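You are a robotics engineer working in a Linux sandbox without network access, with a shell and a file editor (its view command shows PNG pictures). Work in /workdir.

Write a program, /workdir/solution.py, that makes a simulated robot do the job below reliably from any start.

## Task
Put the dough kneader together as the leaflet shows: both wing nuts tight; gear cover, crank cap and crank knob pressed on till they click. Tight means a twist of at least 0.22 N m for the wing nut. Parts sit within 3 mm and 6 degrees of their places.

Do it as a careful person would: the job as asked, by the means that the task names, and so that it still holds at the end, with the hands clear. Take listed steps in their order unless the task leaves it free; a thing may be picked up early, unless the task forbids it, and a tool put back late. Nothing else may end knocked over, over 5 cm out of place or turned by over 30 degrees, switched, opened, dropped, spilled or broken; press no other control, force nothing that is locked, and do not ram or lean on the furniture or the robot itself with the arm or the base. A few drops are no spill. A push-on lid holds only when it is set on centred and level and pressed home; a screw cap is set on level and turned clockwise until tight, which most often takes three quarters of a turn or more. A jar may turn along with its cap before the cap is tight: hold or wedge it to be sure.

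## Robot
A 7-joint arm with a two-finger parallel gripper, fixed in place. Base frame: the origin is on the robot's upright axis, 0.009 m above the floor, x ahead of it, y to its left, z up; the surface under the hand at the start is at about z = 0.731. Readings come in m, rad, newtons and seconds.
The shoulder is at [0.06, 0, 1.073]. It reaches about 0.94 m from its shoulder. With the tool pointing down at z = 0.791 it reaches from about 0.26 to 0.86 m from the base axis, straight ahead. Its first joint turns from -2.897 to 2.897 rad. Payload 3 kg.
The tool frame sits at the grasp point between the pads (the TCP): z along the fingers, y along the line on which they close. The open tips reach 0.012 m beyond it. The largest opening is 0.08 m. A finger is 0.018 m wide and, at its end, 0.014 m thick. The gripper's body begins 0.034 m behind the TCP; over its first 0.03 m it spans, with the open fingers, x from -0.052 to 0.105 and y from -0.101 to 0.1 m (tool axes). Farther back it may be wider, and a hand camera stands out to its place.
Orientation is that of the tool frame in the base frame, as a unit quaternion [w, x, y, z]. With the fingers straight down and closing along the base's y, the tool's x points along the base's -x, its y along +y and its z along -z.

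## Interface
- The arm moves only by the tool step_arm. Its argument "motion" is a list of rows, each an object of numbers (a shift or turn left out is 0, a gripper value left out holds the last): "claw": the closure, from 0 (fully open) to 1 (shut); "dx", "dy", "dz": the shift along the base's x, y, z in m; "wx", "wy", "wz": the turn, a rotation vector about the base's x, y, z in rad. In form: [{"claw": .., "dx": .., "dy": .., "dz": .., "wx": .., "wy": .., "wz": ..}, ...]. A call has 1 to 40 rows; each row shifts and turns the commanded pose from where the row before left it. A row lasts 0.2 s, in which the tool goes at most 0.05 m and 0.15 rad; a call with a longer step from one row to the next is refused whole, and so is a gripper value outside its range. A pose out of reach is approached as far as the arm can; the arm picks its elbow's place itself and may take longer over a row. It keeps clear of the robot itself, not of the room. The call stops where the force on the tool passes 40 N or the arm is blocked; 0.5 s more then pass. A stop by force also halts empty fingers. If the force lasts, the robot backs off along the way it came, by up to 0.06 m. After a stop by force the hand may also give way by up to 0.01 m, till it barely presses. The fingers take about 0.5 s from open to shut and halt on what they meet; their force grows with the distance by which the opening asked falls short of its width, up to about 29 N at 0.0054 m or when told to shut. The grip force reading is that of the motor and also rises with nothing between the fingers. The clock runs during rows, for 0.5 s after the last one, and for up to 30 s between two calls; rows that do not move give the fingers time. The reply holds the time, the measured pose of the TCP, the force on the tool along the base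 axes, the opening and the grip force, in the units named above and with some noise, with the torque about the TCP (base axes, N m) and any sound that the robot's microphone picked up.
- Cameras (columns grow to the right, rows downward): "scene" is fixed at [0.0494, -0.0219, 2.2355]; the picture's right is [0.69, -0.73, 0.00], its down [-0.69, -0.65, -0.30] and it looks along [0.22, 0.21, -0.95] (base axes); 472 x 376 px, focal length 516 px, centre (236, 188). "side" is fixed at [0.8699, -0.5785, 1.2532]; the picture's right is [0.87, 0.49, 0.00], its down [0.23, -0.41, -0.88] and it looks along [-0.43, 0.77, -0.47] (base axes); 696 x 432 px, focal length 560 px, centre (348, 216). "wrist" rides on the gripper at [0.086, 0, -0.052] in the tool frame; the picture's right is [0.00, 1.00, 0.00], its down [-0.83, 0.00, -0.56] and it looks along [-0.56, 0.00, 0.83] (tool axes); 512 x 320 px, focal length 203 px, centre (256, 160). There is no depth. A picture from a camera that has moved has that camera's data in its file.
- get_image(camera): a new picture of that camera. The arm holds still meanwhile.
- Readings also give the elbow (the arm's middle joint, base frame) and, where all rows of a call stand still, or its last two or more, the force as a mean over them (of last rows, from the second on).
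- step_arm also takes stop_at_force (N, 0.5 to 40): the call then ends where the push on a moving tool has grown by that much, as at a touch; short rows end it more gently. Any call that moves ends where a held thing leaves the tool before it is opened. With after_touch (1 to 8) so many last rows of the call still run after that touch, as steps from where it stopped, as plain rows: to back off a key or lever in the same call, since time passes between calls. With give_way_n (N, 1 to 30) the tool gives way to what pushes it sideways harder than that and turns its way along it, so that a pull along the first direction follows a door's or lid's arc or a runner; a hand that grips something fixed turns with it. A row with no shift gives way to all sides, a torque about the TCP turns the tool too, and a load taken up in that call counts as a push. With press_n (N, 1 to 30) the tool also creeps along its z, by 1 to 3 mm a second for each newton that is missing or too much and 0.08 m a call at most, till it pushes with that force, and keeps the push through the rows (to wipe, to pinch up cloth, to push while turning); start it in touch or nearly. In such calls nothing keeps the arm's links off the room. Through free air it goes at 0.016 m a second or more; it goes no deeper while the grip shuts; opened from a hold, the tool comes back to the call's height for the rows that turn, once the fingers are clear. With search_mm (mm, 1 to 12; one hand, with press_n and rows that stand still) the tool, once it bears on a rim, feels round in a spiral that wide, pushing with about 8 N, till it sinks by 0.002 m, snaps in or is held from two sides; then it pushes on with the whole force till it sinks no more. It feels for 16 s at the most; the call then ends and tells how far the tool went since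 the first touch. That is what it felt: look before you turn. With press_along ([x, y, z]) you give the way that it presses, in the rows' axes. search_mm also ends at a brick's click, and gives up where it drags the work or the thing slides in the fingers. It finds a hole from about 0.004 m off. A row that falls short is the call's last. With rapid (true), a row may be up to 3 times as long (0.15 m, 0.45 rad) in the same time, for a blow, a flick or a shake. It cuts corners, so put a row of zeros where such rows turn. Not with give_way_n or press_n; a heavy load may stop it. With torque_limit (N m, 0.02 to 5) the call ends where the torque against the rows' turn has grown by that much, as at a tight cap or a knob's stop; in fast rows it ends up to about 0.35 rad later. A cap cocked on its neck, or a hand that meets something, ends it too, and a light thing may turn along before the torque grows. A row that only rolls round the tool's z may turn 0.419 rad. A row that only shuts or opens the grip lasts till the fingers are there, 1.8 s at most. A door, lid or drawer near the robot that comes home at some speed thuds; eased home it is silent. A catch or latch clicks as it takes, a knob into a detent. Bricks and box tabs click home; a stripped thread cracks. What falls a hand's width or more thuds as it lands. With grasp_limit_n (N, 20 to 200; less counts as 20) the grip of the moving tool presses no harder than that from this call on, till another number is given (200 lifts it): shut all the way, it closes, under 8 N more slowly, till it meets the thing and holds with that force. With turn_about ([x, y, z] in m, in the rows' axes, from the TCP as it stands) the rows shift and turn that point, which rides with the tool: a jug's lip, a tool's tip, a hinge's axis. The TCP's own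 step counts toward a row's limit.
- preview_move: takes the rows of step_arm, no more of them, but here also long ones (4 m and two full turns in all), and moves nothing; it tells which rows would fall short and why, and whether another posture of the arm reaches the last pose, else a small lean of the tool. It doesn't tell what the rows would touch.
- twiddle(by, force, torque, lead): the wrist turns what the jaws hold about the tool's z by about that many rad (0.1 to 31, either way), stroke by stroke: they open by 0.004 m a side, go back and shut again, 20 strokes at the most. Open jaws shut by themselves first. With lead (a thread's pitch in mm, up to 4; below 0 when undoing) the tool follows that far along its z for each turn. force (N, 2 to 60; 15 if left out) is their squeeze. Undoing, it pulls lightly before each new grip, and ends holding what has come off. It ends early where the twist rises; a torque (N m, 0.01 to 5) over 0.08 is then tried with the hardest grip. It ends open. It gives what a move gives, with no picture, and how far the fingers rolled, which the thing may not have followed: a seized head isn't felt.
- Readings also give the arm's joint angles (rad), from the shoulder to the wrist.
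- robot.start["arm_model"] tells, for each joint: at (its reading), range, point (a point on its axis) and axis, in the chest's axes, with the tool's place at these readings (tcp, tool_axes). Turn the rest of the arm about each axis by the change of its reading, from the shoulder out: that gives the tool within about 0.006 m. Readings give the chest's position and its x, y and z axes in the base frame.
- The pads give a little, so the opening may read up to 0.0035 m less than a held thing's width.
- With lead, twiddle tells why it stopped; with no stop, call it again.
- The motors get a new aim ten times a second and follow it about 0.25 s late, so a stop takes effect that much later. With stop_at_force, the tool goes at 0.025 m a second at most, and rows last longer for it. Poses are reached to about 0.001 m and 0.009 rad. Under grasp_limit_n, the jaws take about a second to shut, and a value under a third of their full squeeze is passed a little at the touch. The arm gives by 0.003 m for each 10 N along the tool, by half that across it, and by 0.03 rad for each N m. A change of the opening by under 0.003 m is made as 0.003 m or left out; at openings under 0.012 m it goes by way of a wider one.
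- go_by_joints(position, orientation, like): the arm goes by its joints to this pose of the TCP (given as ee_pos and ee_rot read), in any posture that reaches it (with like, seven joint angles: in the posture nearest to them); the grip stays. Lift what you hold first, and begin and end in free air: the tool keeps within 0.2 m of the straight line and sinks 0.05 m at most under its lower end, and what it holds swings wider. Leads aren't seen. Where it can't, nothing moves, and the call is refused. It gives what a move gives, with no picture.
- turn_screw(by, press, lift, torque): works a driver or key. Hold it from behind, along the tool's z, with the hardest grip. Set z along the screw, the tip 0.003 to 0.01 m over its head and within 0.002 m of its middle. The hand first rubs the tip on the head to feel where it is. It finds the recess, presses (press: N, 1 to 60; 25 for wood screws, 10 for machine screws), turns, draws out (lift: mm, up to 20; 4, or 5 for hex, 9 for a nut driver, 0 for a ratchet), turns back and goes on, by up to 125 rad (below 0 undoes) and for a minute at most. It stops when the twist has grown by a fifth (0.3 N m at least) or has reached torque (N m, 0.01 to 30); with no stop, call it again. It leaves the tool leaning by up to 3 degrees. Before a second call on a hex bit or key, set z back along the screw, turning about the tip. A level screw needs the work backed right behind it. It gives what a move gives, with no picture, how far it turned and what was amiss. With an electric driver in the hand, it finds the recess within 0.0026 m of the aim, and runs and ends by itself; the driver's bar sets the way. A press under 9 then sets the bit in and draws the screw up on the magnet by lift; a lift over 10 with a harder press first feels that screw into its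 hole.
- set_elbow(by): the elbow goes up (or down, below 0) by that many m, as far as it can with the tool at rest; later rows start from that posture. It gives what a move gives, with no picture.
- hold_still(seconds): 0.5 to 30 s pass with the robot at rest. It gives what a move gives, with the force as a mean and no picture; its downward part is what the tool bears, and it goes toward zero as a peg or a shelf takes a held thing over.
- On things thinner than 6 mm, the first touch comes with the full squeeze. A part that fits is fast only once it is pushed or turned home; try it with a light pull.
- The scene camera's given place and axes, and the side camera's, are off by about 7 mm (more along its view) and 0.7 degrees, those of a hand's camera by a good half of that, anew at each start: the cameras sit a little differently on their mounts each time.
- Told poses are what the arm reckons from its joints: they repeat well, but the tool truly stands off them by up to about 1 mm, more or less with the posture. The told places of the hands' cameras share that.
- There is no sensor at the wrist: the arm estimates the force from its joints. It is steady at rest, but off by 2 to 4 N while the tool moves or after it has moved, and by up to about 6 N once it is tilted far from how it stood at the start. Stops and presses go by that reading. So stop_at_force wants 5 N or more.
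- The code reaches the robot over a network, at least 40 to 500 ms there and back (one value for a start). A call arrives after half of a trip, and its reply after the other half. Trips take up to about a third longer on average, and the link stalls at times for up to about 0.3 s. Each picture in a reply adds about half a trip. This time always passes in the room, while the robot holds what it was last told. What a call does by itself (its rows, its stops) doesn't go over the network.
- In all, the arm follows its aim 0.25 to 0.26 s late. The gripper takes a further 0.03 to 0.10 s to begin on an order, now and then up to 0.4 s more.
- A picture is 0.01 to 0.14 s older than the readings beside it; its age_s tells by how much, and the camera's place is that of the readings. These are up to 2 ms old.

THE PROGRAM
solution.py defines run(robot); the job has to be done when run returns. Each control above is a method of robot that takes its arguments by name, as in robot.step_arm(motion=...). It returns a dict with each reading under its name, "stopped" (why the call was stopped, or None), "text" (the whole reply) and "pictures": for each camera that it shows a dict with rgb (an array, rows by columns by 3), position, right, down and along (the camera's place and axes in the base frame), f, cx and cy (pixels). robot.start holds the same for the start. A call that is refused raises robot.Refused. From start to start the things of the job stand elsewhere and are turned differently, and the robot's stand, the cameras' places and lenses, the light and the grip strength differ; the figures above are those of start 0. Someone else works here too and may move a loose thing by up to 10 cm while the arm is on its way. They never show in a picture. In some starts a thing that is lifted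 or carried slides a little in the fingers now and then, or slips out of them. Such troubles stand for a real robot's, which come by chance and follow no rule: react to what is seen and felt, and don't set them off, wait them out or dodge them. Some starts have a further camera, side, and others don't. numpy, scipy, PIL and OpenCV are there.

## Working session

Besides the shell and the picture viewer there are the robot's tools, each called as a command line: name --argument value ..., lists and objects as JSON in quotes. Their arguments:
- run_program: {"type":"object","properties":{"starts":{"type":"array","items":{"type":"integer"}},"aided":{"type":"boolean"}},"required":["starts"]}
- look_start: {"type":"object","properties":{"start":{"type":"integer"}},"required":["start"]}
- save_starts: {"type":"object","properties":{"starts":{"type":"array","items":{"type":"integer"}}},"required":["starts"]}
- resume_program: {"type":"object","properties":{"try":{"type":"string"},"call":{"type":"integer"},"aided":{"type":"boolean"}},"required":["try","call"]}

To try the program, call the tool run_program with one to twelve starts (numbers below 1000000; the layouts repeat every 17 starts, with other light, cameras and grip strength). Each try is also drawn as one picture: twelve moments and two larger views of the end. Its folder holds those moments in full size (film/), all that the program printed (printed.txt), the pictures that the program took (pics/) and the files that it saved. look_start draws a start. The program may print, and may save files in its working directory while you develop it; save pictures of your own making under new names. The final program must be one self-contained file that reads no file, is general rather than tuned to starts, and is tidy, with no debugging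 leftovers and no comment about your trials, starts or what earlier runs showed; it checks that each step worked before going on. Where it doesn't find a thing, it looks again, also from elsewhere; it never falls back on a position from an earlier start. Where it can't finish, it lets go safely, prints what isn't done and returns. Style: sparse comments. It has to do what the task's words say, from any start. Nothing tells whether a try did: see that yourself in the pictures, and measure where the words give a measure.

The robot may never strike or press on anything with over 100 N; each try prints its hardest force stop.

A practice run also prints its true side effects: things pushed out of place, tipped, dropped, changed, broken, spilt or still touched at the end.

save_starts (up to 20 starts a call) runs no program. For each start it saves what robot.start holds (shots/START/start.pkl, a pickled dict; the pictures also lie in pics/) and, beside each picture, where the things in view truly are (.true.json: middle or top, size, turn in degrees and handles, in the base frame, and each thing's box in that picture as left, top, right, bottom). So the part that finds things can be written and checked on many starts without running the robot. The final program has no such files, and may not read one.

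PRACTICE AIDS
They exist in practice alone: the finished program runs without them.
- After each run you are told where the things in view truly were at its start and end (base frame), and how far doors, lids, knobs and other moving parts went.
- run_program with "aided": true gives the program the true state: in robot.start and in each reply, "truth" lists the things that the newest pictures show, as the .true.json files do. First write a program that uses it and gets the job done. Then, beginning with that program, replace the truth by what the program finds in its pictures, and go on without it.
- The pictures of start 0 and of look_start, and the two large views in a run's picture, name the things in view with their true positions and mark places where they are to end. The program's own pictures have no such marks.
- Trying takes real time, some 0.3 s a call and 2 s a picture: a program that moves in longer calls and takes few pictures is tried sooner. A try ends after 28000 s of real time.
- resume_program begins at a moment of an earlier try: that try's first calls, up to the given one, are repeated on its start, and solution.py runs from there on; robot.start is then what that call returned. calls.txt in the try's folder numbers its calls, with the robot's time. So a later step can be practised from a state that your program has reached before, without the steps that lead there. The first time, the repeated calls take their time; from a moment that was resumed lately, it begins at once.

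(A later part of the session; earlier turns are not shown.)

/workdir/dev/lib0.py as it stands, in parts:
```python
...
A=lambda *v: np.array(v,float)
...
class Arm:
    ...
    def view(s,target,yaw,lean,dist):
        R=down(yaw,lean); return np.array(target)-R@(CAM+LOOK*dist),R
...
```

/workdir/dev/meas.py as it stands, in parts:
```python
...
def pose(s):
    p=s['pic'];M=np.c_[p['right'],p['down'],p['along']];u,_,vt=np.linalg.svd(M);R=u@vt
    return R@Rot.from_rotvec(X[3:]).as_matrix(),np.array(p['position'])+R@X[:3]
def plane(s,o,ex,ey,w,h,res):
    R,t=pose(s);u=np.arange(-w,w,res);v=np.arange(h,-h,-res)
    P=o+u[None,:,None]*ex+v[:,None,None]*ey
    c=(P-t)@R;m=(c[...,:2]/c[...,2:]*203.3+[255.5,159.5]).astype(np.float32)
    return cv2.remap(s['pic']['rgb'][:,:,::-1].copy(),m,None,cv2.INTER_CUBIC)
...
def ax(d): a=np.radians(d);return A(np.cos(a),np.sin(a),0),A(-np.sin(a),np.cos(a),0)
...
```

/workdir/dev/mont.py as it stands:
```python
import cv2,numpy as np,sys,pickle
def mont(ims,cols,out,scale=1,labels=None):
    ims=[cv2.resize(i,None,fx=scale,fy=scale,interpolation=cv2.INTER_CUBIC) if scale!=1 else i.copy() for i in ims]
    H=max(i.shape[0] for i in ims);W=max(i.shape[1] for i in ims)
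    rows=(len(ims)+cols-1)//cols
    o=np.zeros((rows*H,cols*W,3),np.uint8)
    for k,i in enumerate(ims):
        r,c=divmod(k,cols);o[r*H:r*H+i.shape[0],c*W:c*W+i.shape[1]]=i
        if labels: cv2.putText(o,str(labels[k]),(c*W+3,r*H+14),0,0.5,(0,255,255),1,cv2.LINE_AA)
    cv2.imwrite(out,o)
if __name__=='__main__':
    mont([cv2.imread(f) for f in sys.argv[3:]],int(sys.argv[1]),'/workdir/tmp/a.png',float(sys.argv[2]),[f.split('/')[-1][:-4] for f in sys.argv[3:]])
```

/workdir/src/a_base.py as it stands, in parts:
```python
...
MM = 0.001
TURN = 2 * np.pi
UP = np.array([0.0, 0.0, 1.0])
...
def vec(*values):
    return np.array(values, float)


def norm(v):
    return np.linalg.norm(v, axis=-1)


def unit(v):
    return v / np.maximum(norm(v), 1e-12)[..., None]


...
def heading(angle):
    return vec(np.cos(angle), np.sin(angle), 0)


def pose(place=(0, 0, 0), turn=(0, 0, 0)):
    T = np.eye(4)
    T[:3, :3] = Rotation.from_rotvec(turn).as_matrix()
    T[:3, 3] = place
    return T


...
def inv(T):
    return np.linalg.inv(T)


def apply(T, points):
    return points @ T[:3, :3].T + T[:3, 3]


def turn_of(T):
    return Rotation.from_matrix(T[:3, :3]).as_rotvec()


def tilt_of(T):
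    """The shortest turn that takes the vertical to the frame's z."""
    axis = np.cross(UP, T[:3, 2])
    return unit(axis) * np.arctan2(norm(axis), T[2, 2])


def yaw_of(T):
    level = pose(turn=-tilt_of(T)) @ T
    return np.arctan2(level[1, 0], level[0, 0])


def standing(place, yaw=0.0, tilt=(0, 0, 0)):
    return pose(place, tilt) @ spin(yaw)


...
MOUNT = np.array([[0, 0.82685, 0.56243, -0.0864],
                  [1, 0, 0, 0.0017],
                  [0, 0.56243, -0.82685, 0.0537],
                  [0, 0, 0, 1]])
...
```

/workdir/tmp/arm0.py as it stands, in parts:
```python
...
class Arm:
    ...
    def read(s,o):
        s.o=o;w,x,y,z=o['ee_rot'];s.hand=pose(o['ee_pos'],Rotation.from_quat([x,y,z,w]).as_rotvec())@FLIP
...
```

```bash
cd /workdir && cat > tmp/m3.py <<'E'
import sys;sys.path.insert(0,'/workdir/dev')
from meas import *
def V(n,k): return [s for s in S if s['name']==n][k]
def top(s,c,yaw,w): 
    res=w/200;im=plane(s,c,*ax(yaw),w,w,res)
    for x in range(-12,13):
        for y in range(-12,13): cv2.circle(im,(int(200+x*.005/res),int(200+y*.005/res)),1 if (x%2==0 and y%2==0) else 0,(255,0,0) if x and y else (255,0,255),-1)
    return im
I=[top(V('gear',2),A(.84,.206,.739),-123,.03),top(V('gear',2),A(.84,.206,.749),-123,.03),top(V('blade',1),A(.028,.505,.789),132,.06),top(V('blade',1),A(.028,.505,.76),132,.06),
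top(V('crank',0),A(.358,.196,.743),122,.05),top(V('crank',1),A(.358,.196,.743),122,.05),top(V('crank',3),A(.358,.196,.743),122,.05),top(V('cover',2),A(.68,.128,.773),-49,.06),
top(V('bridge',2),A(.711,-.08,.741),0,.025),top(V('bridge',1),A(.711,-.08,.741),0,.025),top(V('bridge',3),A(.711,-.08,.741),0,.025),top(V('nut',2),A(.498,-.075,.742),22,.025),
top(V('shaft',1),A(.285,.436,.869),-49,.015),top(V('sleeve',1),A(.335,.479,.844),-49,.015),top(V('washer',1),A(.494,.002,.748),-49,.02),top(V('cap',0),A(.587,.143,.785),-78,.02),
]
mont(I,4,'tmp/a.png')
E
python3 tmp/m3.py
```

```text
(no output)
```

View /workdir/tmp/a.png

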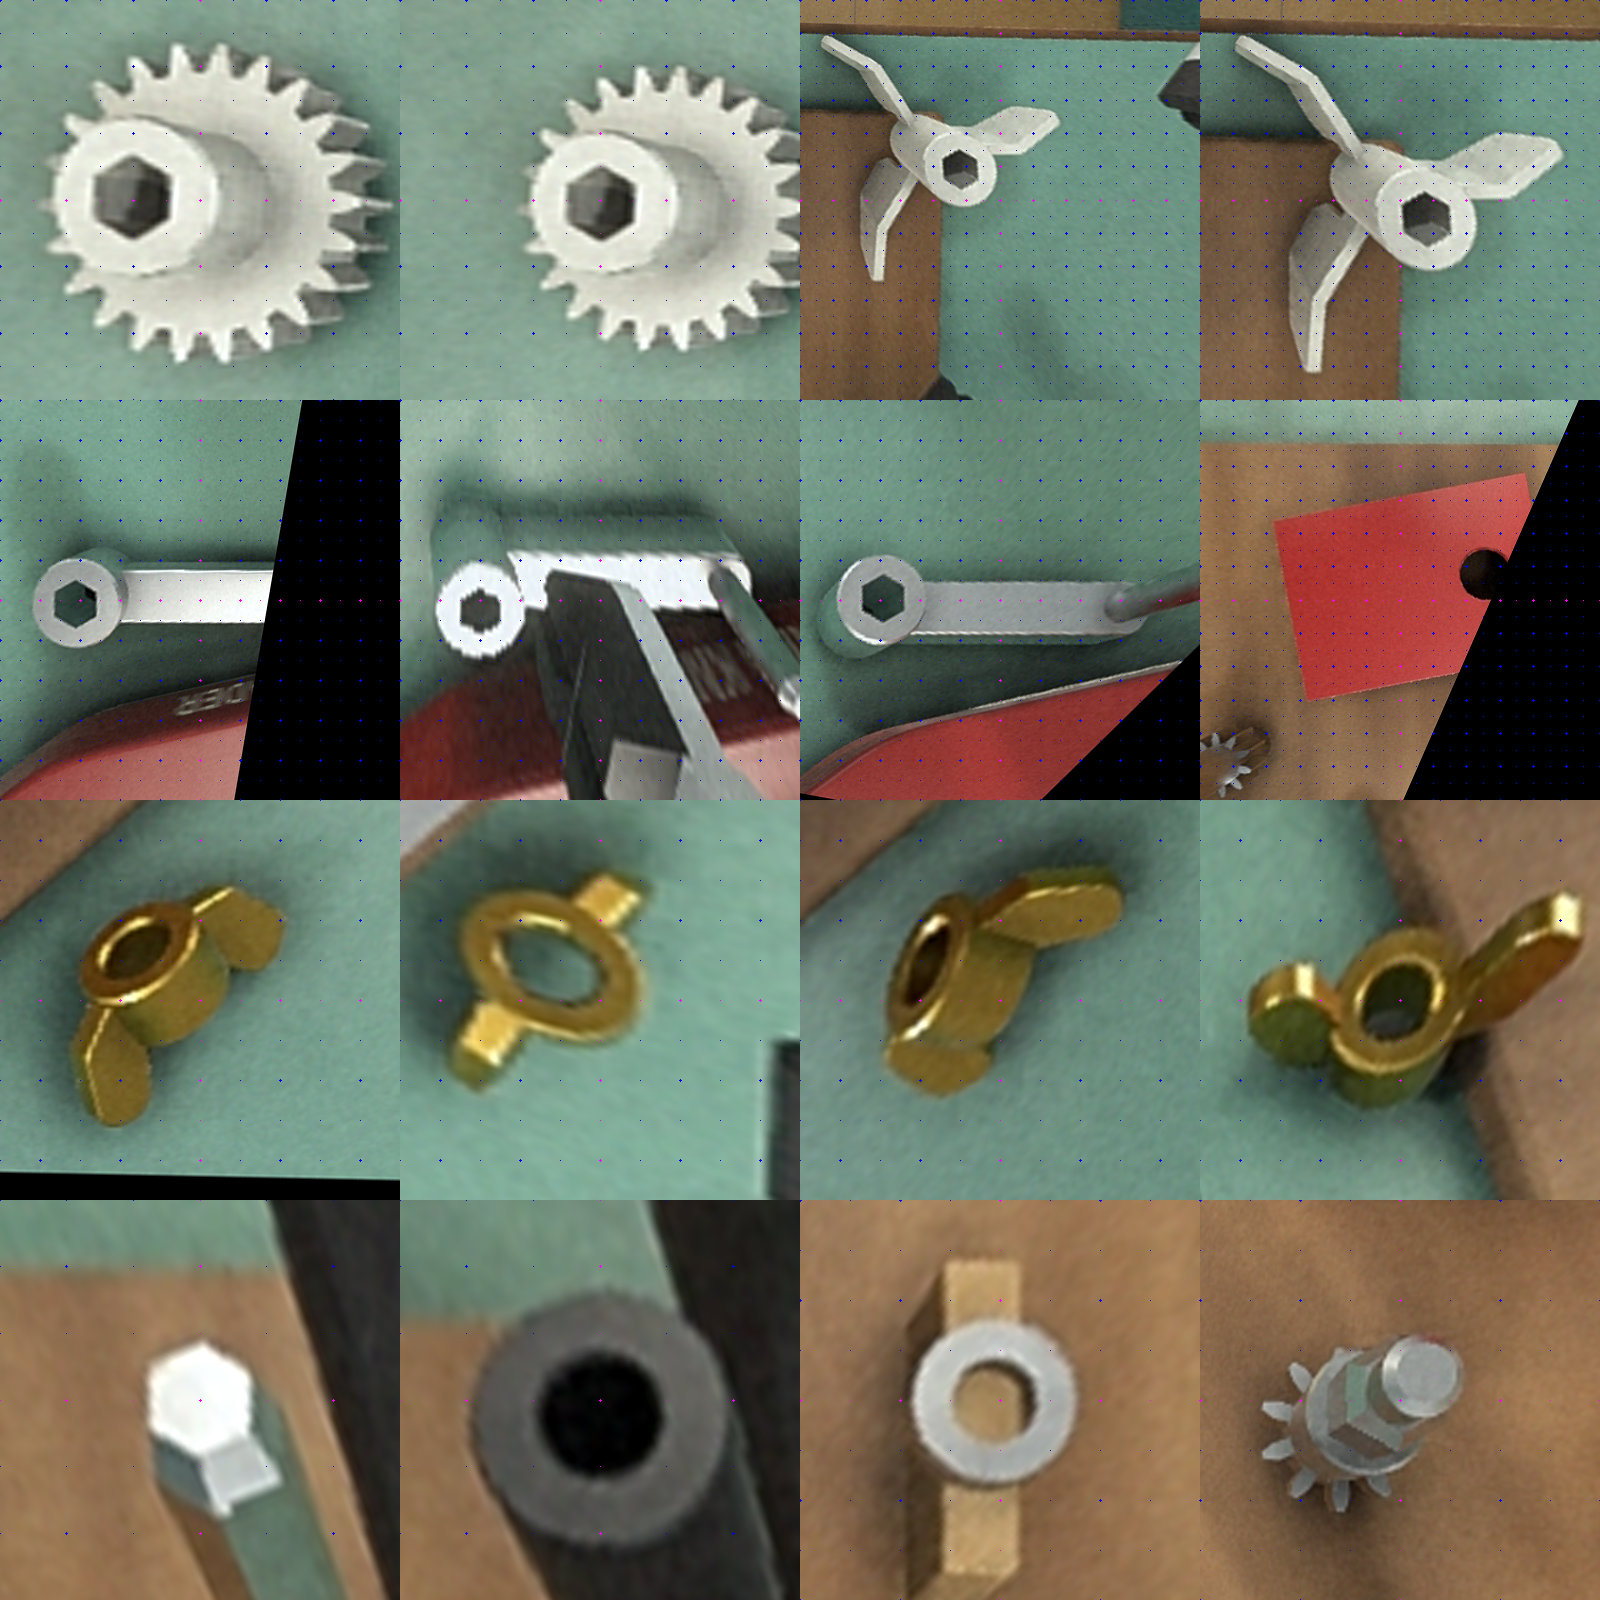

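```bash
cd /workdir && cat > src/b_shapes.py <<'E'
# ---------------------------------------------------------------- shapes (given in mm)

def polygon(r, sides, phase=0.0):
    angles = phase + np.arange(sides) * TURN / sides
    return r * np.c_[np.cos(angles), np.sin(angles)]


def hexagon(flats):
    return polygon(flats / np.sqrt(3), 6, np.pi / 6)


def rectangle(x0, x1, half):
    return np.array([(x0, -half), (x1, -half), (x1, half), (x0, half)], float)


def cog(count, flank, phase=0.0):
    tooth = [complex(r, -w) for r, w in flank] + [complex(r, w) for r, w in flank[::-1]]
    rim = np.outer(np.exp(1j * (phase + np.arange(count) * TURN / count)), tooth).ravel()
    return np.c_[rim.real, rim.imag]


def at_height(outline, z):
    return np.c_[outline, np.full(len(outline), z)]


class Shape:
    """Edge points, round walls and hiding faces of a rigid thing."""

    def __init__(self, step):
        self.step = step * MM
        self.points, self.tangents = np.zeros((0, 3)), np.zeros((0, 3))
        self.walls, self.faces = np.zeros((0, 5)), np.zeros((0, 3, 3))
        self.cloud = np.zeros((0, 3))

    def _between(self, a, b, step):
        count = max(1, int(round(norm(b - a) / step)))
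        return a + np.outer((np.arange(count) + 0.5) / count, b - a)

    def _edge(self, a, b):
        points = self._between(a, b, self.step)
        self.points = np.r_[self.points, points]
        self.tangents = np.r_[self.tangents, np.tile(unit(b - a), (len(points), 1))]

    def _skin(self, rings, capped=True):
        for low, high in zip(rings, rings[1:]):
            self.cloud = np.vstack([self.cloud] + [self._between(a, b, 4 * MM) for a, b in zip(low, high)])
        for ring in rings:
            self.cloud = np.vstack([self.cloud, ring] + [self._between(a, b, 4 * MM) for a, b in
                                                         zip(ring, np.roll(ring, -1, 0)) if norm(b - a) > 5 * MM])
        if capped:
            rings = [rings[0] * 0 + rings[0].mean(0)] + rings + [rings[-1] * 0 + rings[-1].mean(0)]
        for a, d in zip(rings, rings[1:]):
            b, c = np.roll(a, -1, 0), np.roll(d, -1, 0)
            self.faces = np.r_[self.faces, np.stack([a, b, c], 1), np.stack([a, c, d], 1)]
        normals = np.cross(self.faces[:, 1] - self.faces[:, 0], self.faces[:, 2] - self.faces[:, 0])
        solid = norm(normals) > 1e-9
        self.faces, self.normals = self.faces[solid], normals[solid]

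    def line(self, ring):
        for a, b in zip(ring * MM, np.roll(ring * MM, -1, 0)):
            self._edge(a, b)
        return self

    def circle(self, r, z, x=0.0):
        count = max(14, int(TURN * r * MM / self.step))
        return self.line(at_height(polygon(r / np.cos(np.pi / count), count) + (x, 0), z))

    def lathe(self, *profile, x=0.0, sides=16):
        """Profile points are (r, z); a third entry marks a bend that shows no edge."""
        for r, z, *smooth in profile:
            if not smooth:
                self.circle(r, z, x)
        corners = np.array([p[:2] for p in profile]) * MM
        for a, b in zip(corners, corners[1:]):
            if b[1] > a[1]:
                rz = self._between(a, b, self.step)
                slope = (b[0] - a[0]) / (b[1] - a[1])
                self.walls = np.r_[self.walls, [(x * MM, 0, z, r, slope) for r, z in rz]]
        self._skin([at_height(polygon(r, sides) + (x * MM, 0), z) for r, z in corners])
        return self

    def loft(self, *rings):
        for ring in rings:
            self.line(ring)
        rings = [ring * MM for ring in rings]
        ways = unit(np.roll(rings[0], -1, 0) - rings[0])
        for k in np.flatnonzero((ways * np.roll(ways, 1, 0)).sum(1) < 0.7):
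            for low, high in zip(rings, rings[1:]):
                self._edge(low[k], high[k])
        self._skin(rings)
        return self

    def prism(self, outline, z0, z1):
        return self.loft(at_height(outline, z0), at_height(outline, z1))

    def fin(self, outline, thickness, start=(0, 0), angle=0.0):
        """An upright plate; its outline is (distance from start, z)."""
        T = standing((*start, 0), angle)
        return self.loft(*[apply(T, np.array([(x, y, z) for x, z in outline]))
                           for y in (thickness / 2, -thickness / 2)])

    def hides(self, points, eye):
        faces = self.faces - eye
        faces = faces[(faces[:, 0] * unit(self.normals)).sum(1) < -1e-5]
        rays = (points - eye).astype(np.float32)
        blend = np.linalg.inv(faces).astype(np.float32)
        a, b, c = (rays @ blend[:, :, k].T for k in range(3))
        behind = a + b + c > 1 + (0.4 * MM / norm(rays))[:, None]
        return (behind & (np.minimum(np.minimum(a, b), c) > -1e-4)).any(1)

    def edges(self, eye):
        """Points and tangents of the edges and outlines seen from eye."""
        way = eye - self.walls[:, :3]
        r, slope = self.walls[:, 3], self.walls[:, 4]
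        cosine = (r + slope * way[:, 2]) / np.maximum(norm(way[:, :2]), 1e-6)
        has = abs(cosine) < 1
        points, tangents = [self.points], [self.tangents]
        for side in (-1, 1):
            angle = np.arctan2(way[has, 1], way[has, 0]) + side * np.arccos(cosine[has])
            out = np.c_[np.cos(angle), np.sin(angle), 0 * angle]
            points.append(self.walls[has, :3] + out * r[has, None])
            tangents.append(unit(out * slope[has, None] + UP))
        points, tangents = np.vstack(points), np.vstack(tangents)
        seen = ~self.hides(points, eye)
        return points[seen], tangents[seen]


E
cat > src/c_parts.py <<'E'
POST_X, PIN_X, ROD_X, DRIPPER_X, CRANK_ARM = 120, 33, -56, 76, 64
DECK = 18
BRIDGE_TOP = 131
POST_TOP = 142.6


def post_shape(shape, x):
    return shape.lathe((4, DECK), (4, 129), (4, POST_TOP - 1.2), (2.8, POST_TOP), x=x)


def base_shape():
    quarter = np.array([(140, 40), (138, 47.5), (131, 54.5), (66, 83), (56, 85)])
    half = np.r_[quarter, quarter[::-1] * (-1, 1)]
    shape = Shape(3).prism(np.r_[half, -half], 3, DECK)
    shape.lathe((62, DECK), (62, DECK + 4), (58, DECK + 4), (58, DECK), sides=32)
    return post_shape(post_shape(shape, POST_X), -POST_X)


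def bridge_shape():
    shape = Shape(2.5).prism(rectangle(-135, 135, 29), 0, 8).lathe((4, 8), (4, 28), (3, 29), x=PIN_X)
    for x, r in ((-POST_X, 4.6), (ROD_X, 4.6), (0, 10.2), (DRIPPER_X, 6), (POST_X, 4.6)):
        shape.circle(r, 8, x)
    return shape


def blade_shape():
    shape = Shape(1.2).lathe((11, 20), (11, 50)).line(at_height(hexagon(11), 50))
    for angle in np.arange(3) * TURN / 3:
        shape.fin([(13, 0), (33, 0), (33, 24), (13, 24)], 3.5, angle=angle)
        shape.fin([(0, 0), (21, 0), (23, 2), (23, 20), (21, 22), (0, 24)], 3.5, 33 * heading(angle)[:2], angle + 0.5)
    return shape


def nut_shape():
    shape = Shape(0.7).lathe((8, 0), (8, 9)).circle(4.5, 9).circle(4.5, 0)
    for angle in (0, np.pi):
        shape.fin([(7.5, 2), (14, 5), (18, 12), (17.5, 17), (15, 18), (11, 16), (7.5, 9)], 3.6, angle=angle)
    return shape


SHAPES = dict(
    base=base_shape(), bridge=bridge_shape(), blade=blade_shape(), nut=nut_shape(),
    post=post_shape(Shape(1), 0),
    bowl=Shape(3).lathe((56, 0), (62, 6, 0), (82, 88, 0), (84.5, 89, 0), (84.5, 90), (81, 90), (61, 8), (55, 3), sides=40).lathe((3.5, 3), (3.5, 16), (2.5, 17)),
    shaft=Shape(1).lathe((11, 0), (11, 20)).loft(at_height(hexagon(10), 20), at_height(hexagon(10), 128), at_height(hexagon(8), 130)),
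    sleeve=Shape(1.2).lathe((10, 0), (10, 105)).circle(4.7, 105).circle(4.7, 0),
    washer=Shape(0.6).lathe((8, 0), (8, 1.6)).circle(4.3, 1.6).circle(4.3, 0),
    bush=Shape(0.8).lathe((9.7, 0), (9.7, 8), (13, 8), (13, 15.2), (12.2, 16)).circle(6.1, 16).circle(6.1, 0),
    gear=Shape(1).prism(cog(22, [(19.5, 1.8), (22, 1.3), (24, 0.5)]), 0, 8).lathe((11, 8), (11, 18)).line(at_height(hexagon(11), 18)).line(at_height(hexagon(11), 0)),
    pinion=Shape(0.7).prism(cog(10, [(7.5, 1.2), (10, 1.3), (12, 0.5)], TURN / 20), 0, 16).lathe((7.5, 16), (7.5, 35)).prism(hexagon(10), 35, 48).lathe((3.5, 48), (3.5, 56), (2.7, 57)),
    cover=Shape(1.5).prism(rectangle(-28, 49, 28), 0, 34).circle(8.2, 34, PIN_X),
    dripper=Shape(1).lathe((4, 0), (5.5, 4, 0), (5.5, 14), (16.5, 15), (17, 44), (15.5, 44), (15, 17, 0), sides=24),
    rod=Shape(1).lathe((4, 0), (4, 65), (9, 65), (9, 79), (7, 81)),
    crank=Shape(0.9).lathe((11, 0), (11, 12)).line(at_height(hexagon(10.8), 12)).line(at_height(hexagon(10.8), 0)).prism(rectangle(8, CRANK_ARM, 7), 0, 8).lathe((8, 0), (8, 8), (4, 8), (4, 26), (3, 27), x=CRANK_ARM),
    knob=Shape(1).lathe((9, 0), (10, 9, 0), (13, 19, 0), (13, 25, 0), (9, 30)),
    cap=Shape(0.7).lathe((9, 0), (9, 9), (6, 12)),
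)


E
cat > src/d_vision.py <<'E'
# ---------------------------------------------------------------- pictures and fitting

def box_corners(low, high):
    return np.array([(x, y, z) for x in (low[0], high[0]) for y in (low[1], high[1]) for z in (low[2], high[2])])


def finger_boxes(opening):
    """Boxes (hand frame) round the pads and fingers."""
    half = opening / 2 / MM
    one = [((-9.5, half - 0.5, -12), (9.5, half + 14.5, 9)), ((-10.5, half + 2, 9), (10.5, half + 21, 20)),
           ((-11, half, 20), (11, half + 27, 45))]
    other = [((a[0], -b[1], a[2]), (b[0], -a[1], b[2])) for a, b in one]
    return np.array(one + other) * MM


def sample(image, uv):
    flat = uv.reshape(-1, 1, 2) if uv.ndim == 2 else uv
    values = cv2.remap(image, flat.astype(np.float32), None, cv2.INTER_LINEAR)
    return values[:, 0] if uv.ndim == 2 else values


class View:
    """A picture with its camera; correction is shared by all pictures of one camera."""

    def __init__(self, picture, correction, opening=None):
        axes = np.c_[picture["right"], picture["down"], picture["along"]]
        self.told = pose(picture["position"], Rotation.from_matrix(axes).as_rotvec())
        self.hand = self.told @ inv(MOUNT)
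        self.correction, self.f = correction, picture["f"]
        self.centre = vec(picture["cx"], picture["cy"]) - 0.5
        self.rgb = np.ascontiguousarray(picture["rgb"], np.uint8)
        self.free = np.zeros(self.rgb.shape[:2], np.uint8)
        self.free[3:-3, 3:-3] = 255
        self.covers = []
        self._slopes = None
        if opening is not None:
            self.free[-14:] = 0
            for low, high in finger_boxes(opening):
                uv = self.project(apply(self.hand, box_corners(low - 0.7 * MM, high + 0.7 * MM)))
                cv2.fillConvexPoly(self.free, cv2.convexHull(np.round(uv).astype(np.int32)), 0)

    @property
    def camera(self):
        return self.told @ self.correction

    @property
    def slopes(self):
        """Colour gradients along the columns and the rows."""
        if self._slopes is None:
            r, g, b = cv2.split(16 * np.sqrt(self.rgb.astype(np.float32) + 10))
            image = cv2.GaussianBlur(cv2.merge([(r + g + b) / 3, (r - g) * 0.7, ((r + g) / 2 - b) * 0.6]), (0, 0), 0.6)
            self._slopes = [cv2.Scharr(image, cv2.CV_32F, 1 - k, k, scale=1 / 32) for k in (0, 1)]
        return self._slopes

    def project(self, points):
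        local = apply(inv(self.camera), points)
        return local[..., :2] / np.maximum(local[..., 2:], 0.005) * self.f + self.centre

    def on_level(self, uv, z):
        camera = self.camera
        rays = np.c_[(uv - self.centre) / self.f, np.ones(len(uv))] @ camera[:3, :3].T
        return camera[:3, 3] + rays * ((z - camera[2, 3]) / np.minimum(rays[:, 2:], -1e-3))


class Outline:
    """The edges of a shape that one view shows."""
    WEAK = 2.5

    def __init__(self, shape, T, view):
        self.view = view
        eye = view.camera[:3, 3]
        points, tangents = shape.edges(apply(inv(T), eye))
        world = apply(T, points)
        keep = sample(view.free, view.project(world)) == 255 if len(points) else np.zeros(0, bool)
        for other, place in view.covers:
            if other is not shape and keep.any():
                keep[keep] = ~other.hides(apply(inv(place), world[keep]), apply(inv(place), eye))
        self.points, self.tangents = points[keep], tangents[keep]

    def draw(self, T):
        uv = self.view.project(apply(T, self.points))
        way = self.view.project(apply(T, self.points + self.tangents * 1e-4)) - uv
        length = norm(way)
        return uv, unit(way)[:, ::-1] * (1, -1), length / max(length.max(), 1e-9)

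    def strength(self, uv, normals):
        """Gradient across the edge, and from 0 to 1 how much it looks like one."""
        gx, gy = (sample(slope, uv) for slope in self.view.slopes)
        nx, ny = normals[..., :1].astype(np.float32), normals[..., 1:].astype(np.float32)
        across, along = ((gx * nx + gy * ny) ** 2).sum(-1), ((gy * nx - gx * ny) ** 2).sum(-1)
        return np.sqrt(across), across / (across + 4 * along + self.WEAK ** 2)

    def support(self, T):
        uv, normals, weight = self.draw(T)
        return (self.strength(uv, normals)[1] * weight).sum(), weight.sum()

    def search(self, T, reach):
        self.uv, self.normals, self.weight = self.draw(T)
        steps = np.arange(-np.ceil(reach) - 1, np.ceil(reach) + 1.5)
        slope, quality = self.strength(self.uv[:, None] + steps[:, None] * self.normals[:, None], self.normals[:, None])
        before, here, after = slope[:, :-2], slope[:, 1:-1], slope[:, 2:]
        peak = (here > before) & (here >= after)
        self.offsets = steps[1:-1] + peak * 0.5 * (after - before) / np.maximum(2 * here - before - after, 1e-6)
        self.quality = quality[:, 1:-1] * peak

    def pull(self, T, sigma):
        """Jacobians for the shape's and the camera's twist, residuals and weights."""
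        relative = inv(self.view.camera) @ T
        local = apply(relative, self.points)
        flat = local[:, :2] / local[:, 2:]
        moved = ((flat * self.view.f + self.view.centre - self.uv) * self.normals).sum(1)
        gaps = self.offsets - moved[:, None]
        votes = self.quality * np.exp(-0.5 * (gaps / sigma) ** 2)
        total = votes.sum(1) + 1e-9
        grade = np.c_[self.normals, -(self.normals * flat).sum(1)] * self.view.f / local[:, 2:]
        own = grade @ relative[:3, :3]
        return (np.c_[own, np.cross(self.points, own)], -np.c_[grade, np.cross(local, grade)],
                (votes * gaps).sum(1) / total, self.weight * total / (total + 0.25))


def outlines(shape, T, views):
    return [line for line in (Outline(shape, T, view) for view in views) if len(line.points) > 5]


def match(lines, T):
    """From 0 to 1: how much of the expected edges the pictures show."""
    found, expected = np.sum([(0, 1e-6)] + [line.support(T) for line in lines], 0)
    return found / expected


def fit(shape, T, views, slack, sigmas=(2.5, 1.5, 1.0, 0.7), about=None):
    """Moves T till the edges agree. slack is the doubt (mm, degrees) along the axes of the frame about."""
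    pivot = np.eye(4) if about is None else inv(T) @ about
    carry = np.kron(np.eye(2), pivot[:3, :3])
    carry[:3, 3:] = np.cross(pivot[:3, 3], pivot[:3, :3].T).T
    prior = 1 / (vec(*slack) * np.repeat((MM, np.pi / 180), 3) + 1e-7) ** 2
    first, lines = T @ pivot, []
    for stage, sigma in enumerate(sigmas):
        if stage % 2 == 0:
            lines = outlines(shape, T, views)
        for line in lines:
            line.search(T, 2.5 * sigma)
        for _ in range(4):
            drift = inv(first) @ T @ pivot
            H, g = np.diag(prior), -prior * np.r_[drift[:3, 3], turn_of(drift)]
            for line in lines:
                J, _, gap, weight = line.pull(T, sigma)
                J, weight = J @ carry, weight * 0.2 / sigma ** 2
                H, g = H + (J.T * weight) @ J / 1.5, g + J.T @ (weight * gap)
            step = np.linalg.solve(H, g)
            T = T @ pivot @ pose(step[:3], step[3:]) @ inv(pivot)
    return T, match(lines, T)


def calibrate(correction, groups, sigmas):
    """Fits the camera's seat together with level things, given as [shape, pose, views]; both in place."""
    size = 6 + 6 * len(groups)
    damping = np.r_[np.full(3, 1e4), np.full(3, 1e4), np.tile((1, 1, 1, 1e7, 1e7, 1), len(groups))]
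    for sigma in sigmas:
        lines = [outlines(*group) for group in groups]
        for group, its_lines in zip(groups, lines):
            for line in its_lines:
                line.search(group[1], 2.5 * sigma)
        for _ in range(5):
            H, g = np.diag(damping), np.zeros(size)
            for k, its_lines in enumerate(lines):
                index = np.r_[6 * k + 6:6 * k + 12, 0:6]
                for line in its_lines:
                    own, seat, gap, weight = line.pull(groups[k][1], sigma)
                    J = np.c_[own, seat]
                    H[np.ix_(index, index)] += (J.T * weight) @ J
                    g[index] += J.T @ (weight * gap)
            steps = 1.5 * np.linalg.solve(H, g).reshape(-1, 2, 3)
            correction[:] = correction @ pose(*steps[0])
            for group, step in zip(groups, steps[1:]):
                group[1] = group[1] @ pose(*step)


E
cat > dev/dv.py <<'E'
import os;os.environ['OMP_NUM_THREADS']='1';os.environ['OPENBLAS_NUM_THREADS']='1'
import sys,glob,pickle,time;sys.path.insert(0,'/workdir/dev')
from mont import mont
for f in sorted(glob.glob('/workdir/src/*.py')): exec(compile(open(f).read(),f,'exec'))
np.set_printoptions(precision=2,suppress=True,linewidth=200)
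def show(T): return f"{T[:3,3]*1000} yaw {np.degrees(yaw_of(T)):.1f} tilt {np.degrees(norm(tilt_of(T))):.1f}"
def over(shape,T,v,size=380,pad=1.15,draw=True,focus=None):
    uv=v.project(apply(T,shape.cloud if focus is None else focus));c=(uv.min(0)+uv.max(0))/2;h=max((uv.max(0)-uv.min(0)).max()/2*pad,8);k=size/2/h
    M=np.array([[-k,0,size/2+k*c[0]],[0,-k,size/2+k*c[1]]])
    im=cv2.warpAffine(v.rgb[:,:,::-1].copy(),M,(size,size),flags=cv2.INTER_CUBIC)
    if draw:
        o=Outline(shape,T,v)
        for p in v.project(apply(T,o.points)):
            q=M@[*p,1];cv2.circle(im,(int(q[0]*16),int(q[1]*16)),12,(255,0,255),-1,cv2.LINE_AA,4)
    return im
def truthT(t): return standing(vec(*t['centre'][:2],t['foot_top_z'][0]),np.radians(t['yaw']))
E
cat > tmp/c1.py <<'E'
import sys;sys.path.insert(0,'/workdir/dev')
from dv import *
for st in (0,2,6,13):
    S=pickle.load(open(f'runs/006_start{st}/shots.pkl','rb'));C=np.eye(4)
    V=[View(s['pic'],C,0.08) for s in S];T={t['name']:truthT(t) for t in S[0]['truth']}
    t0=time.time()
    g=[[SHAPES['bridge'],T['kneader bridge'],V[14:]]]
    calibrate(C,g,(8,5,3,2,1,.7,.7));print(st,C[:3,3]*1000,turn_of(C)*1000,show(inv(T['kneader bridge'])@g[0][1]),time.time()-t0)
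    for v in V[14:]:
        T2,m=fit(SHAPES['bridge'],g[0][1],[v],(5,5,0,0,0,0),(1,.7));print((inv(g[0][1])@T2)[:2,3]*1000,end='')
    print()
    if st==2: I=[over(SHAPES['bridge'],g[0][1],V[k],780,1) for k in (14,18)]
    g.append([SHAPES['base'],T['kneader base'],V[:14]])
    calibrate(C,g,(2,1,.7,.7));print(st,C[:3,3]*1000,turn_of(C)*1000,show(inv(T['kneader base'])@g[1][1]),time.time()-t0)
    if st==2: I+=[over(SHAPES['base'],g[1][1],V[k],780,1) for k in (6,11)]
mont(I,2,'tmp/a.png')
E
python3 tmp/c1.py
```

```text
0 [-3.26  0.09  8.33] [ 4.17  1.84 -1.17] [ 0.39  0.36 -0.86] yaw -0.2 tilt 0.2 0.15662765502929688
[0.13 0.03][0.07 0.07][-0.17 -0.13][ 0.01 -0.11][-0.22 -0.07][-0.13  0.05][-0.02  0.19][0.23 0.08][-0.02 -0.13]
0 [-3.34  0.04  8.15] [3.22 2.24 0.02] [-0.81  0.07  0.54] yaw -0.1 tilt 0.0 0.44129371643066406
2 [-4.48 -2.25  9.5 ] [ 1.81 -5.95  0.99] [-0.41  0.58  0.09] yaw -0.1 tilt 0.3 0.13623929023742676
[-0.22  0.07][0.4  0.11][ 0.01 -0.13][-0.23 -0.43][0.04 0.44][0.09 0.17][-0.04  0.06][-0.15  0.15][-0.06 -0.17]
2 [-4.77 -2.44  9.34] [ 0.03 -4.26  2.93] [-0.05 -0.59  2.49] yaw -0.3 tilt 0.2 0.39870786666870117
6 [-4.31 -0.63  2.84] [ 8.22 -2.29 -4.32] [ 0.29  0.98 -1.04] yaw -0.4 tilt 0.2 0.14357590675354004
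[-0.06  0.33][-0.04 -0.07][-0.02 -0.01][-0.15 -0.16][0.34 0.2 ][-0.07 -0.01][-0.42  0.04][0.03 0.17][ 0.15 -0.03]
6 [-4.12 -0.62  2.98] [ 8.38 -3.32 -4.61] [-0.99 -0.35  0.14] yaw 0.0 tilt 0.5 0.3713803291320801
13 [-0.83  1.13  2.66] [1.08 6.53 5.2 ] [0.21 0.01 0.25] yaw 0.7 tilt 0.1 0.13865327835083008
[-0.09  0.08][-0.06 -0.03][ 0.3 -0.2][0.1  0.09][-0.03  0.  ][-0.07 -0.03][-0.21  0.07][ 0.03 -0.06][0.23 0.01]
13 [-1.01  1.03  3.03] [0.94 7.46 9.07] [0.31 0.3  1.62] yaw 0.3 tilt 0.2 0.3614809513092041
```

View /workdir/tmp/a.png

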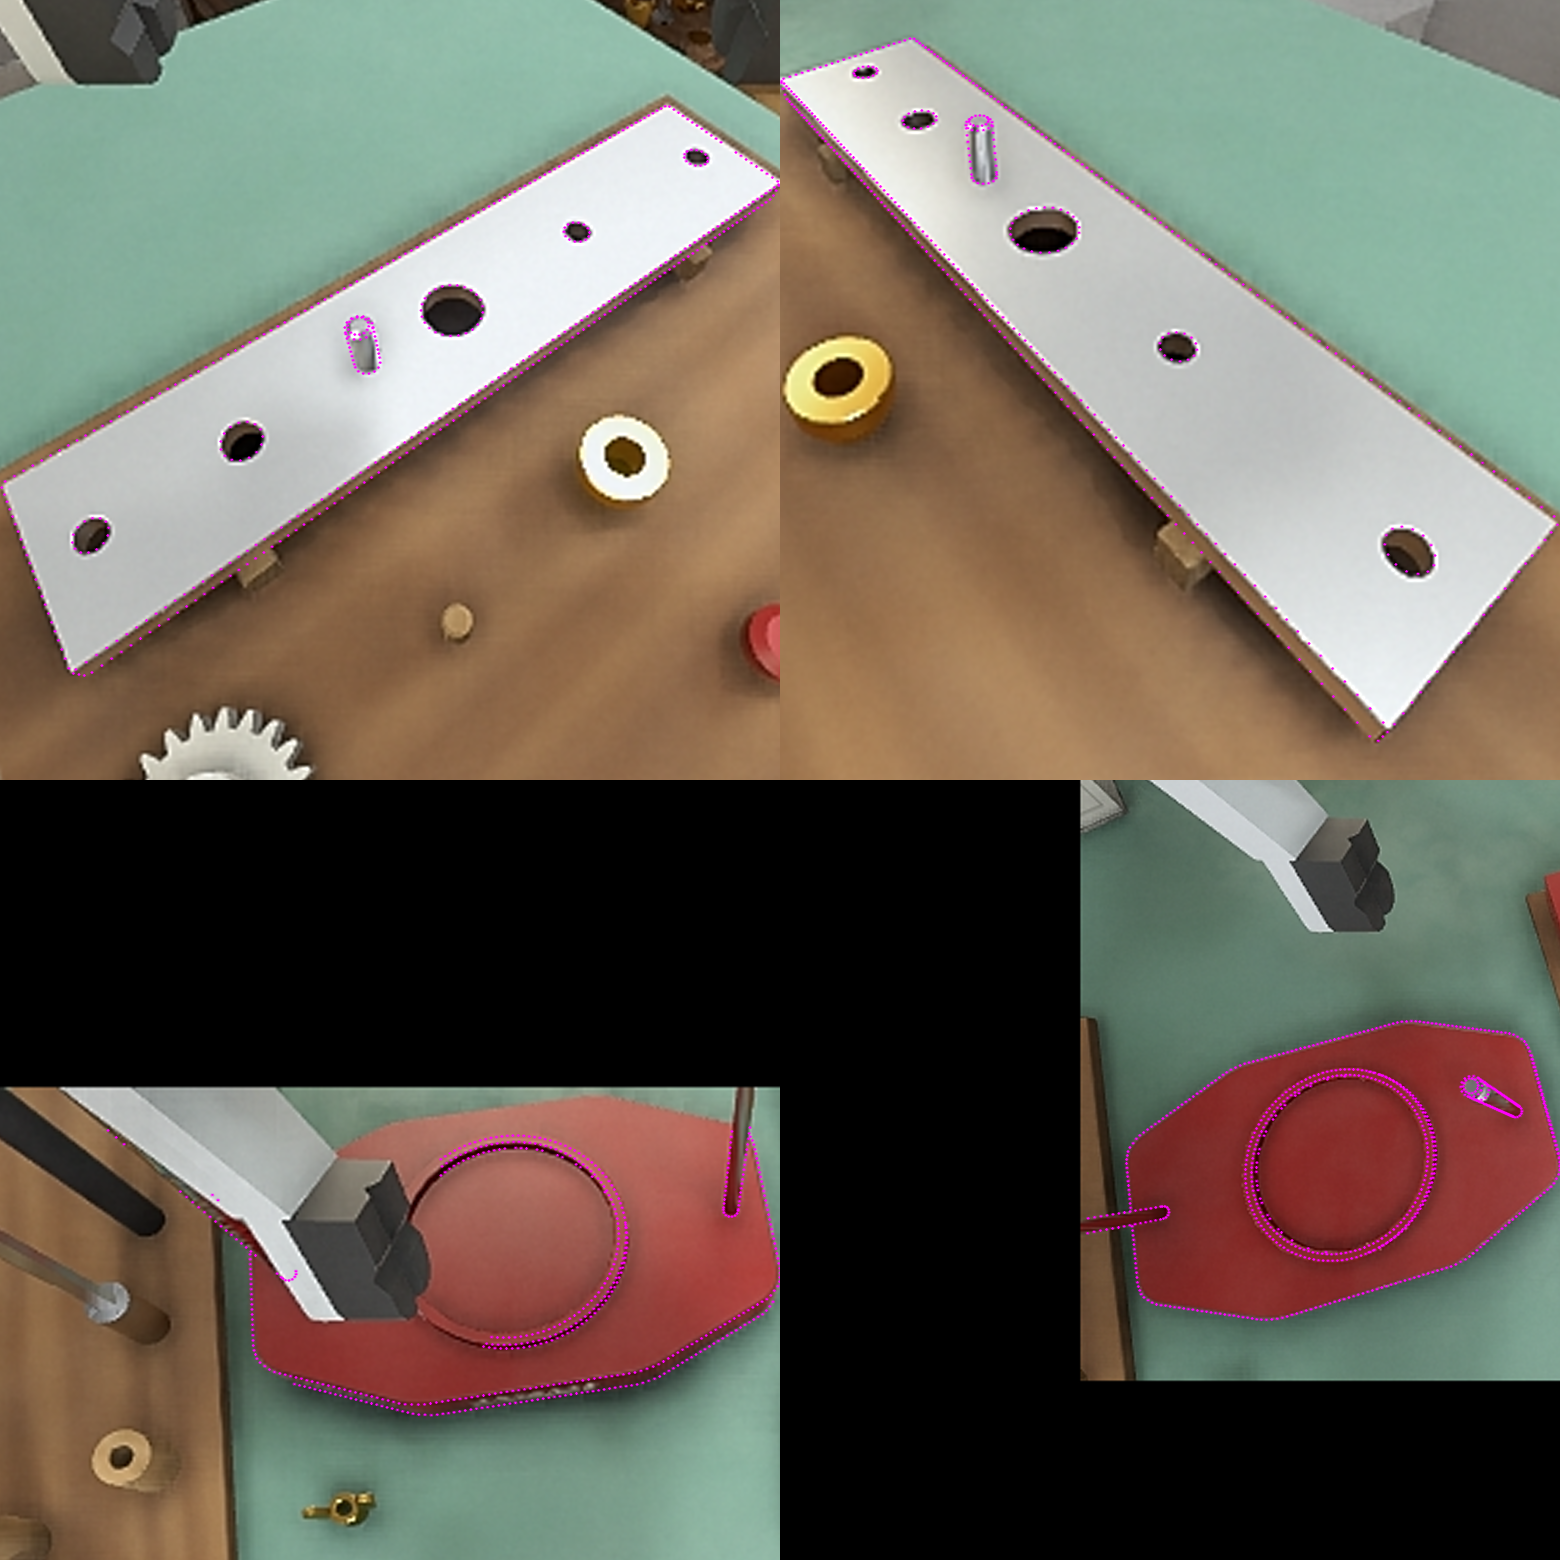

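```bash
cd /workdir && cat > dev/param.py <<'E'
from dv import *
import dv
class Tape: on=None;i=0;rec=[]
def cnt(n):
    if Tape.on=='rec': Tape.rec.append(n)
    if Tape.on=='play': n=Tape.rec[Tape.i];Tape.i+=1
    return n
class PS(Shape):
    def _between(self,a,b,step):
        c=max(1,int(round(norm(b-a)/step)))
        if step==self.step: c=cnt(c)
        return a+np.outer((np.arange(c)+.5)/c,b-a)
    def circle(self,r,z,x=0.):
        c=cnt(max(14,int(TURN*r*MM/self.step)));return self.line(at_height(polygon(r/np.cos(np.pi/c),c)+(x,0),z))
    def allp(self,eye):
        way=eye-self.walls[:,:3];r,s=self.walls[:,3],self.walls[:,4]
        c=np.clip((r+s*way[:,2])/np.maximum(norm(way[:,:2]),1e-6),-1,1);P=[self.points]
        for side in (-1,1):
            a=np.arctan2(way[:,1],way[:,0])+side*np.arccos(c);P.append(self.walls[:,:3]+np.c_[np.cos(a),np.sin(a),0*a]*r[:,None])
        return np.vstack(P)
from scipy.spatial import cKDTree
def refine(fn,par,groups,slack=(9,9,9,.1,.1,9),sigmas=(2,1.5,1.5,1,1,.7,.7,.7,.5,.5),pr=2):
    names=list(par);x=np.array([par[n] for n in names],float);x0=x.copy();n=len(x);T0=[g[0].copy() for g in groups]
    for sg in sigmas:
        Tape.on='rec';Tape.rec=[];sh=fn(**dict(zip(names,x)));D=[]
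        for k in range(n):
            Tape.on='play';Tape.i=0;y=x.copy();y[k]+=1e-3;D.append(fn(**dict(zip(names,y))))
        Tape.on=None
        N=n+6*len(groups);H=np.zeros((N,N));g=np.zeros(N);H[:n,:n]=np.eye(n)/pr**2;g[:n]=(x0-x)/pr**2
        for gi,gr in enumerate(groups):
            T,V=gr[:2];ix=np.r_[0:n,n+6*gi:n+6*gi+6];p=1/(vec(*(gr[2] if len(gr)>2 else slack))*np.repeat((MM,np.pi/180),3)+1e-7)**2;d=inv(T0[gi])@T
            H[ix[n:],ix[n:]]+=p;g[ix[n:]]-=p*np.r_[d[:3,3],turn_of(d)]
            for L in outlines(sh,T,V):
                L.search(T,2.5*sg);J,_,gap,w=L.pull(T,sg);eye=apply(inv(T),L.view.camera[:3,3]);P=sh.allp(eye);i=cKDTree(P).query(L.points)[1]
                J=np.c_[np.array([((d.allp(eye)-P)[i]*J[:,:3]).sum(1)/1e-3 for d in D]).T,J];w=w/sg**2
                H[np.ix_(ix,ix)]+=(J.T*w)@J/1.3;g[ix]+=J.T@(w*gap)
        s=np.linalg.solve(H,g);x+=s[:n]
        for gi,gr in enumerate(groups): gr[0]=gr[0]@pose(*s[n+6*gi:n+6*gi+6].reshape(2,3))
    sd=np.sqrt(np.diag(np.linalg.inv(H)))
    print(' '.join(f'{a}={b:.2f}'+('?' if c>.25 else '') for a,b,c in zip(names,x,sd)))
    for t,gr in zip(T0,groups): print('    ',show(inv(t)@gr[0]),'m %.2f'%match(outlines(sh,gr[0],gr[1]),gr[0]))
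    return sh
E
cat > tmp/c2.py <<'E'
import sys;sys.path.insert(0,'/workdir/dev')
from param import *
def br(L,W,t,px,pr,ph,x1,x2,x3,r0,r1,r2,r3):
    s=PS(2.5).prism(rectangle(-L,L,W),8-t,8).lathe((pr,8),(pr,ph-1),(pr-1,ph),x=px)
    for x,r in ((-x3,r3),(x1,r1),(0,r0),(x2,r2),(x3,r3)): s.circle(r,8,x)
    return s
G=[];Cs=[]
for st in (0,2,6,13):
    S=pickle.load(open(f'runs/006_start{st}/shots.pkl','rb'));C=np.eye(4)
    V=[View(s['pic'],C,0.08) for s in S];T={t['name']:truthT(t) for t in S[0]['truth']}
    g=[[SHAPES['bridge'],T['kneader bridge'],V[14:]]];calibrate(C,g,(8,5,3,2,1,.7,.7));G.append([g[0][1],V[14:]]);Cs.append(C)
sh=refine(br,dict(L=135,W=29,t=8,px=33,pr=4,ph=29,x1=-56,x2=76,x3=120,r0=10.2,r1=4.6,r2=6,r3=4.6),G)
for gr,C in zip(G,Cs):
    g=[[sh,*gr]];calibrate(C,g,(1,.7,.7));print(C[:3,3]*1000,turn_of(C)*1000,show(g[0][1]))
    A=[];b=[];W=[]
    for k,v in enumerate(gr[1]):
        T=g[0][1];L=Outline(sh,T,v);L.search(T,2);J,Js,gap,w=L.pull(T,.7)
        w=w*(abs(L.points[:,2]-.008)<1e-4)
        n=(L.uv-v.centre)/v.f;e=(n*L.normals).sum(1)
        Z=np.zeros((len(e),18));Z[:,2*k:2*k+2]=J[:,:2]
        A.append(np.c_[e,e*(n**2).sum(1)*v.f,L.normals,Js,J,Z]);b.append(gap);W.append(w)
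    A,b,W=np.vstack(A),np.hstack(b),np.hstack(W)**.5
    for sl in (slice(4,16),slice(0,16),slice(0,None)):
        x=np.linalg.lstsq(A[:,sl]*W[:,None],b*W,rcond=1e-9)[0];print('   f,k1,cx,cy',x[:4]*[1,100,1,1],x[4:10]*1000,'rms',np.sqrt((((A[:,sl]@x-b)*W)**2).sum()/(W**2).sum()))
E
python3 tmp/c2.py
```

```text
L=135.29 W=28.97 t=0.03 px=32.72 pr=3.77 ph=29.60 x1=-56.14 x2=76.21 x3=120.19 r0=9.99 r1=4.40 r2=5.84 r3=4.58
     [ 0.04  0.01 -0.17] yaw 0.0 tilt 0.1 m 0.94
     [ 0.01  0.01 -0.17] yaw 0.0 tilt 0.2 m 0.93
     [-0.01  0.04 -0.17] yaw 0.0 tilt 0.2 m 0.93
     [ 0.03  0.02 -0.19] yaw 0.0 tilt 0.1 m 0.94
[-3.14  0.17  8.24] [4.6  1.16 0.99] [677.09 -11.43 750.06] yaw 40.6 tilt 0.1
   f,k1,cx,cy [ 0.  0. -0. -0.] [-0.06  0.15  0.    0.    0.01  0.2 ] rms 0.205248694986039
   f,k1,cx,cy [ 0.57  0.24  0.06 -0.27] [ 0.   -0.01 -0.57  1.16  0.25 -0.29] rms 0.20021581586569662
   f,k1,cx,cy [ 1.09  0.19  0.17 -0.28] [33.17 -1.2   0.57 -0.04  0.35  0.42] rms 0.16051223016199537
[-4.38 -2.08  9.37] [ 2.5  -6.37  0.93] [704.3  157.06 766.07] yaw 50.9 tilt 0.2
   f,k1,cx,cy [ 0. -0. -0. -0.] [-0.07  0.12 -0.01  0.    0.01 -0.05] rms 0.37698768732459875
   f,k1,cx,cy [ 0.44  0.35 -0.58 -0.51] [-0.2  -0.08 -0.5   2.1  -1.34  3.42] rms 0.36548789215431715
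   f,k1,cx,cy [ 0.87  0.22  0.56 -0.13] [10.29 -3.8   6.67  0.65  1.21  1.56] rms 0.20380048590240485
[-4.03 -0.5   2.83] [ 8.61 -3.8   0.03] [753.67  55.01 758.92] yaw 33.3 tilt 0.1
   f,k1,cx,cy [ 0. -0. -0. -0.] [-0.01  0.12 -0.01  0.    0.01  0.54] rms 0.31189162064967835
   f,k1,cx,cy [ 1.53  0.19 -0.34 -0.45] [-0.22 -0.2  -1.15  0.97 -0.29 -0.32] rms 0.2951542722523267
   f,k1,cx,cy [ 1.42  0.11  0.21 -0.18] [ 6.64  0.28 -3.72 -0.4   1.27 -3.6 ] rms 0.24925222093831048
[-0.61  1.3   2.46] [1.48 5.33 8.76] [738.08 281.21 753.32] yaw 56.5 tilt 0.0
   f,k1,cx,cy [ 0. -0. -0. -0.] [-0.09  0.37  0.01  0.    0.01  0.62] rms 0.23014901167820037
   f,k1,cx,cy [ 1.06  0.62  0.46 -0.73] [ 0.13 -0.02 -1.16  3.32  1.34 -0.73] rms 0.20292486301560572
   f,k1,cx,cy [ 1.06  0.51  0.19 -0.63] [-4.7   0.13 -3.6   2.31  2.82 -4.21] rms 0.18317930747861064
```

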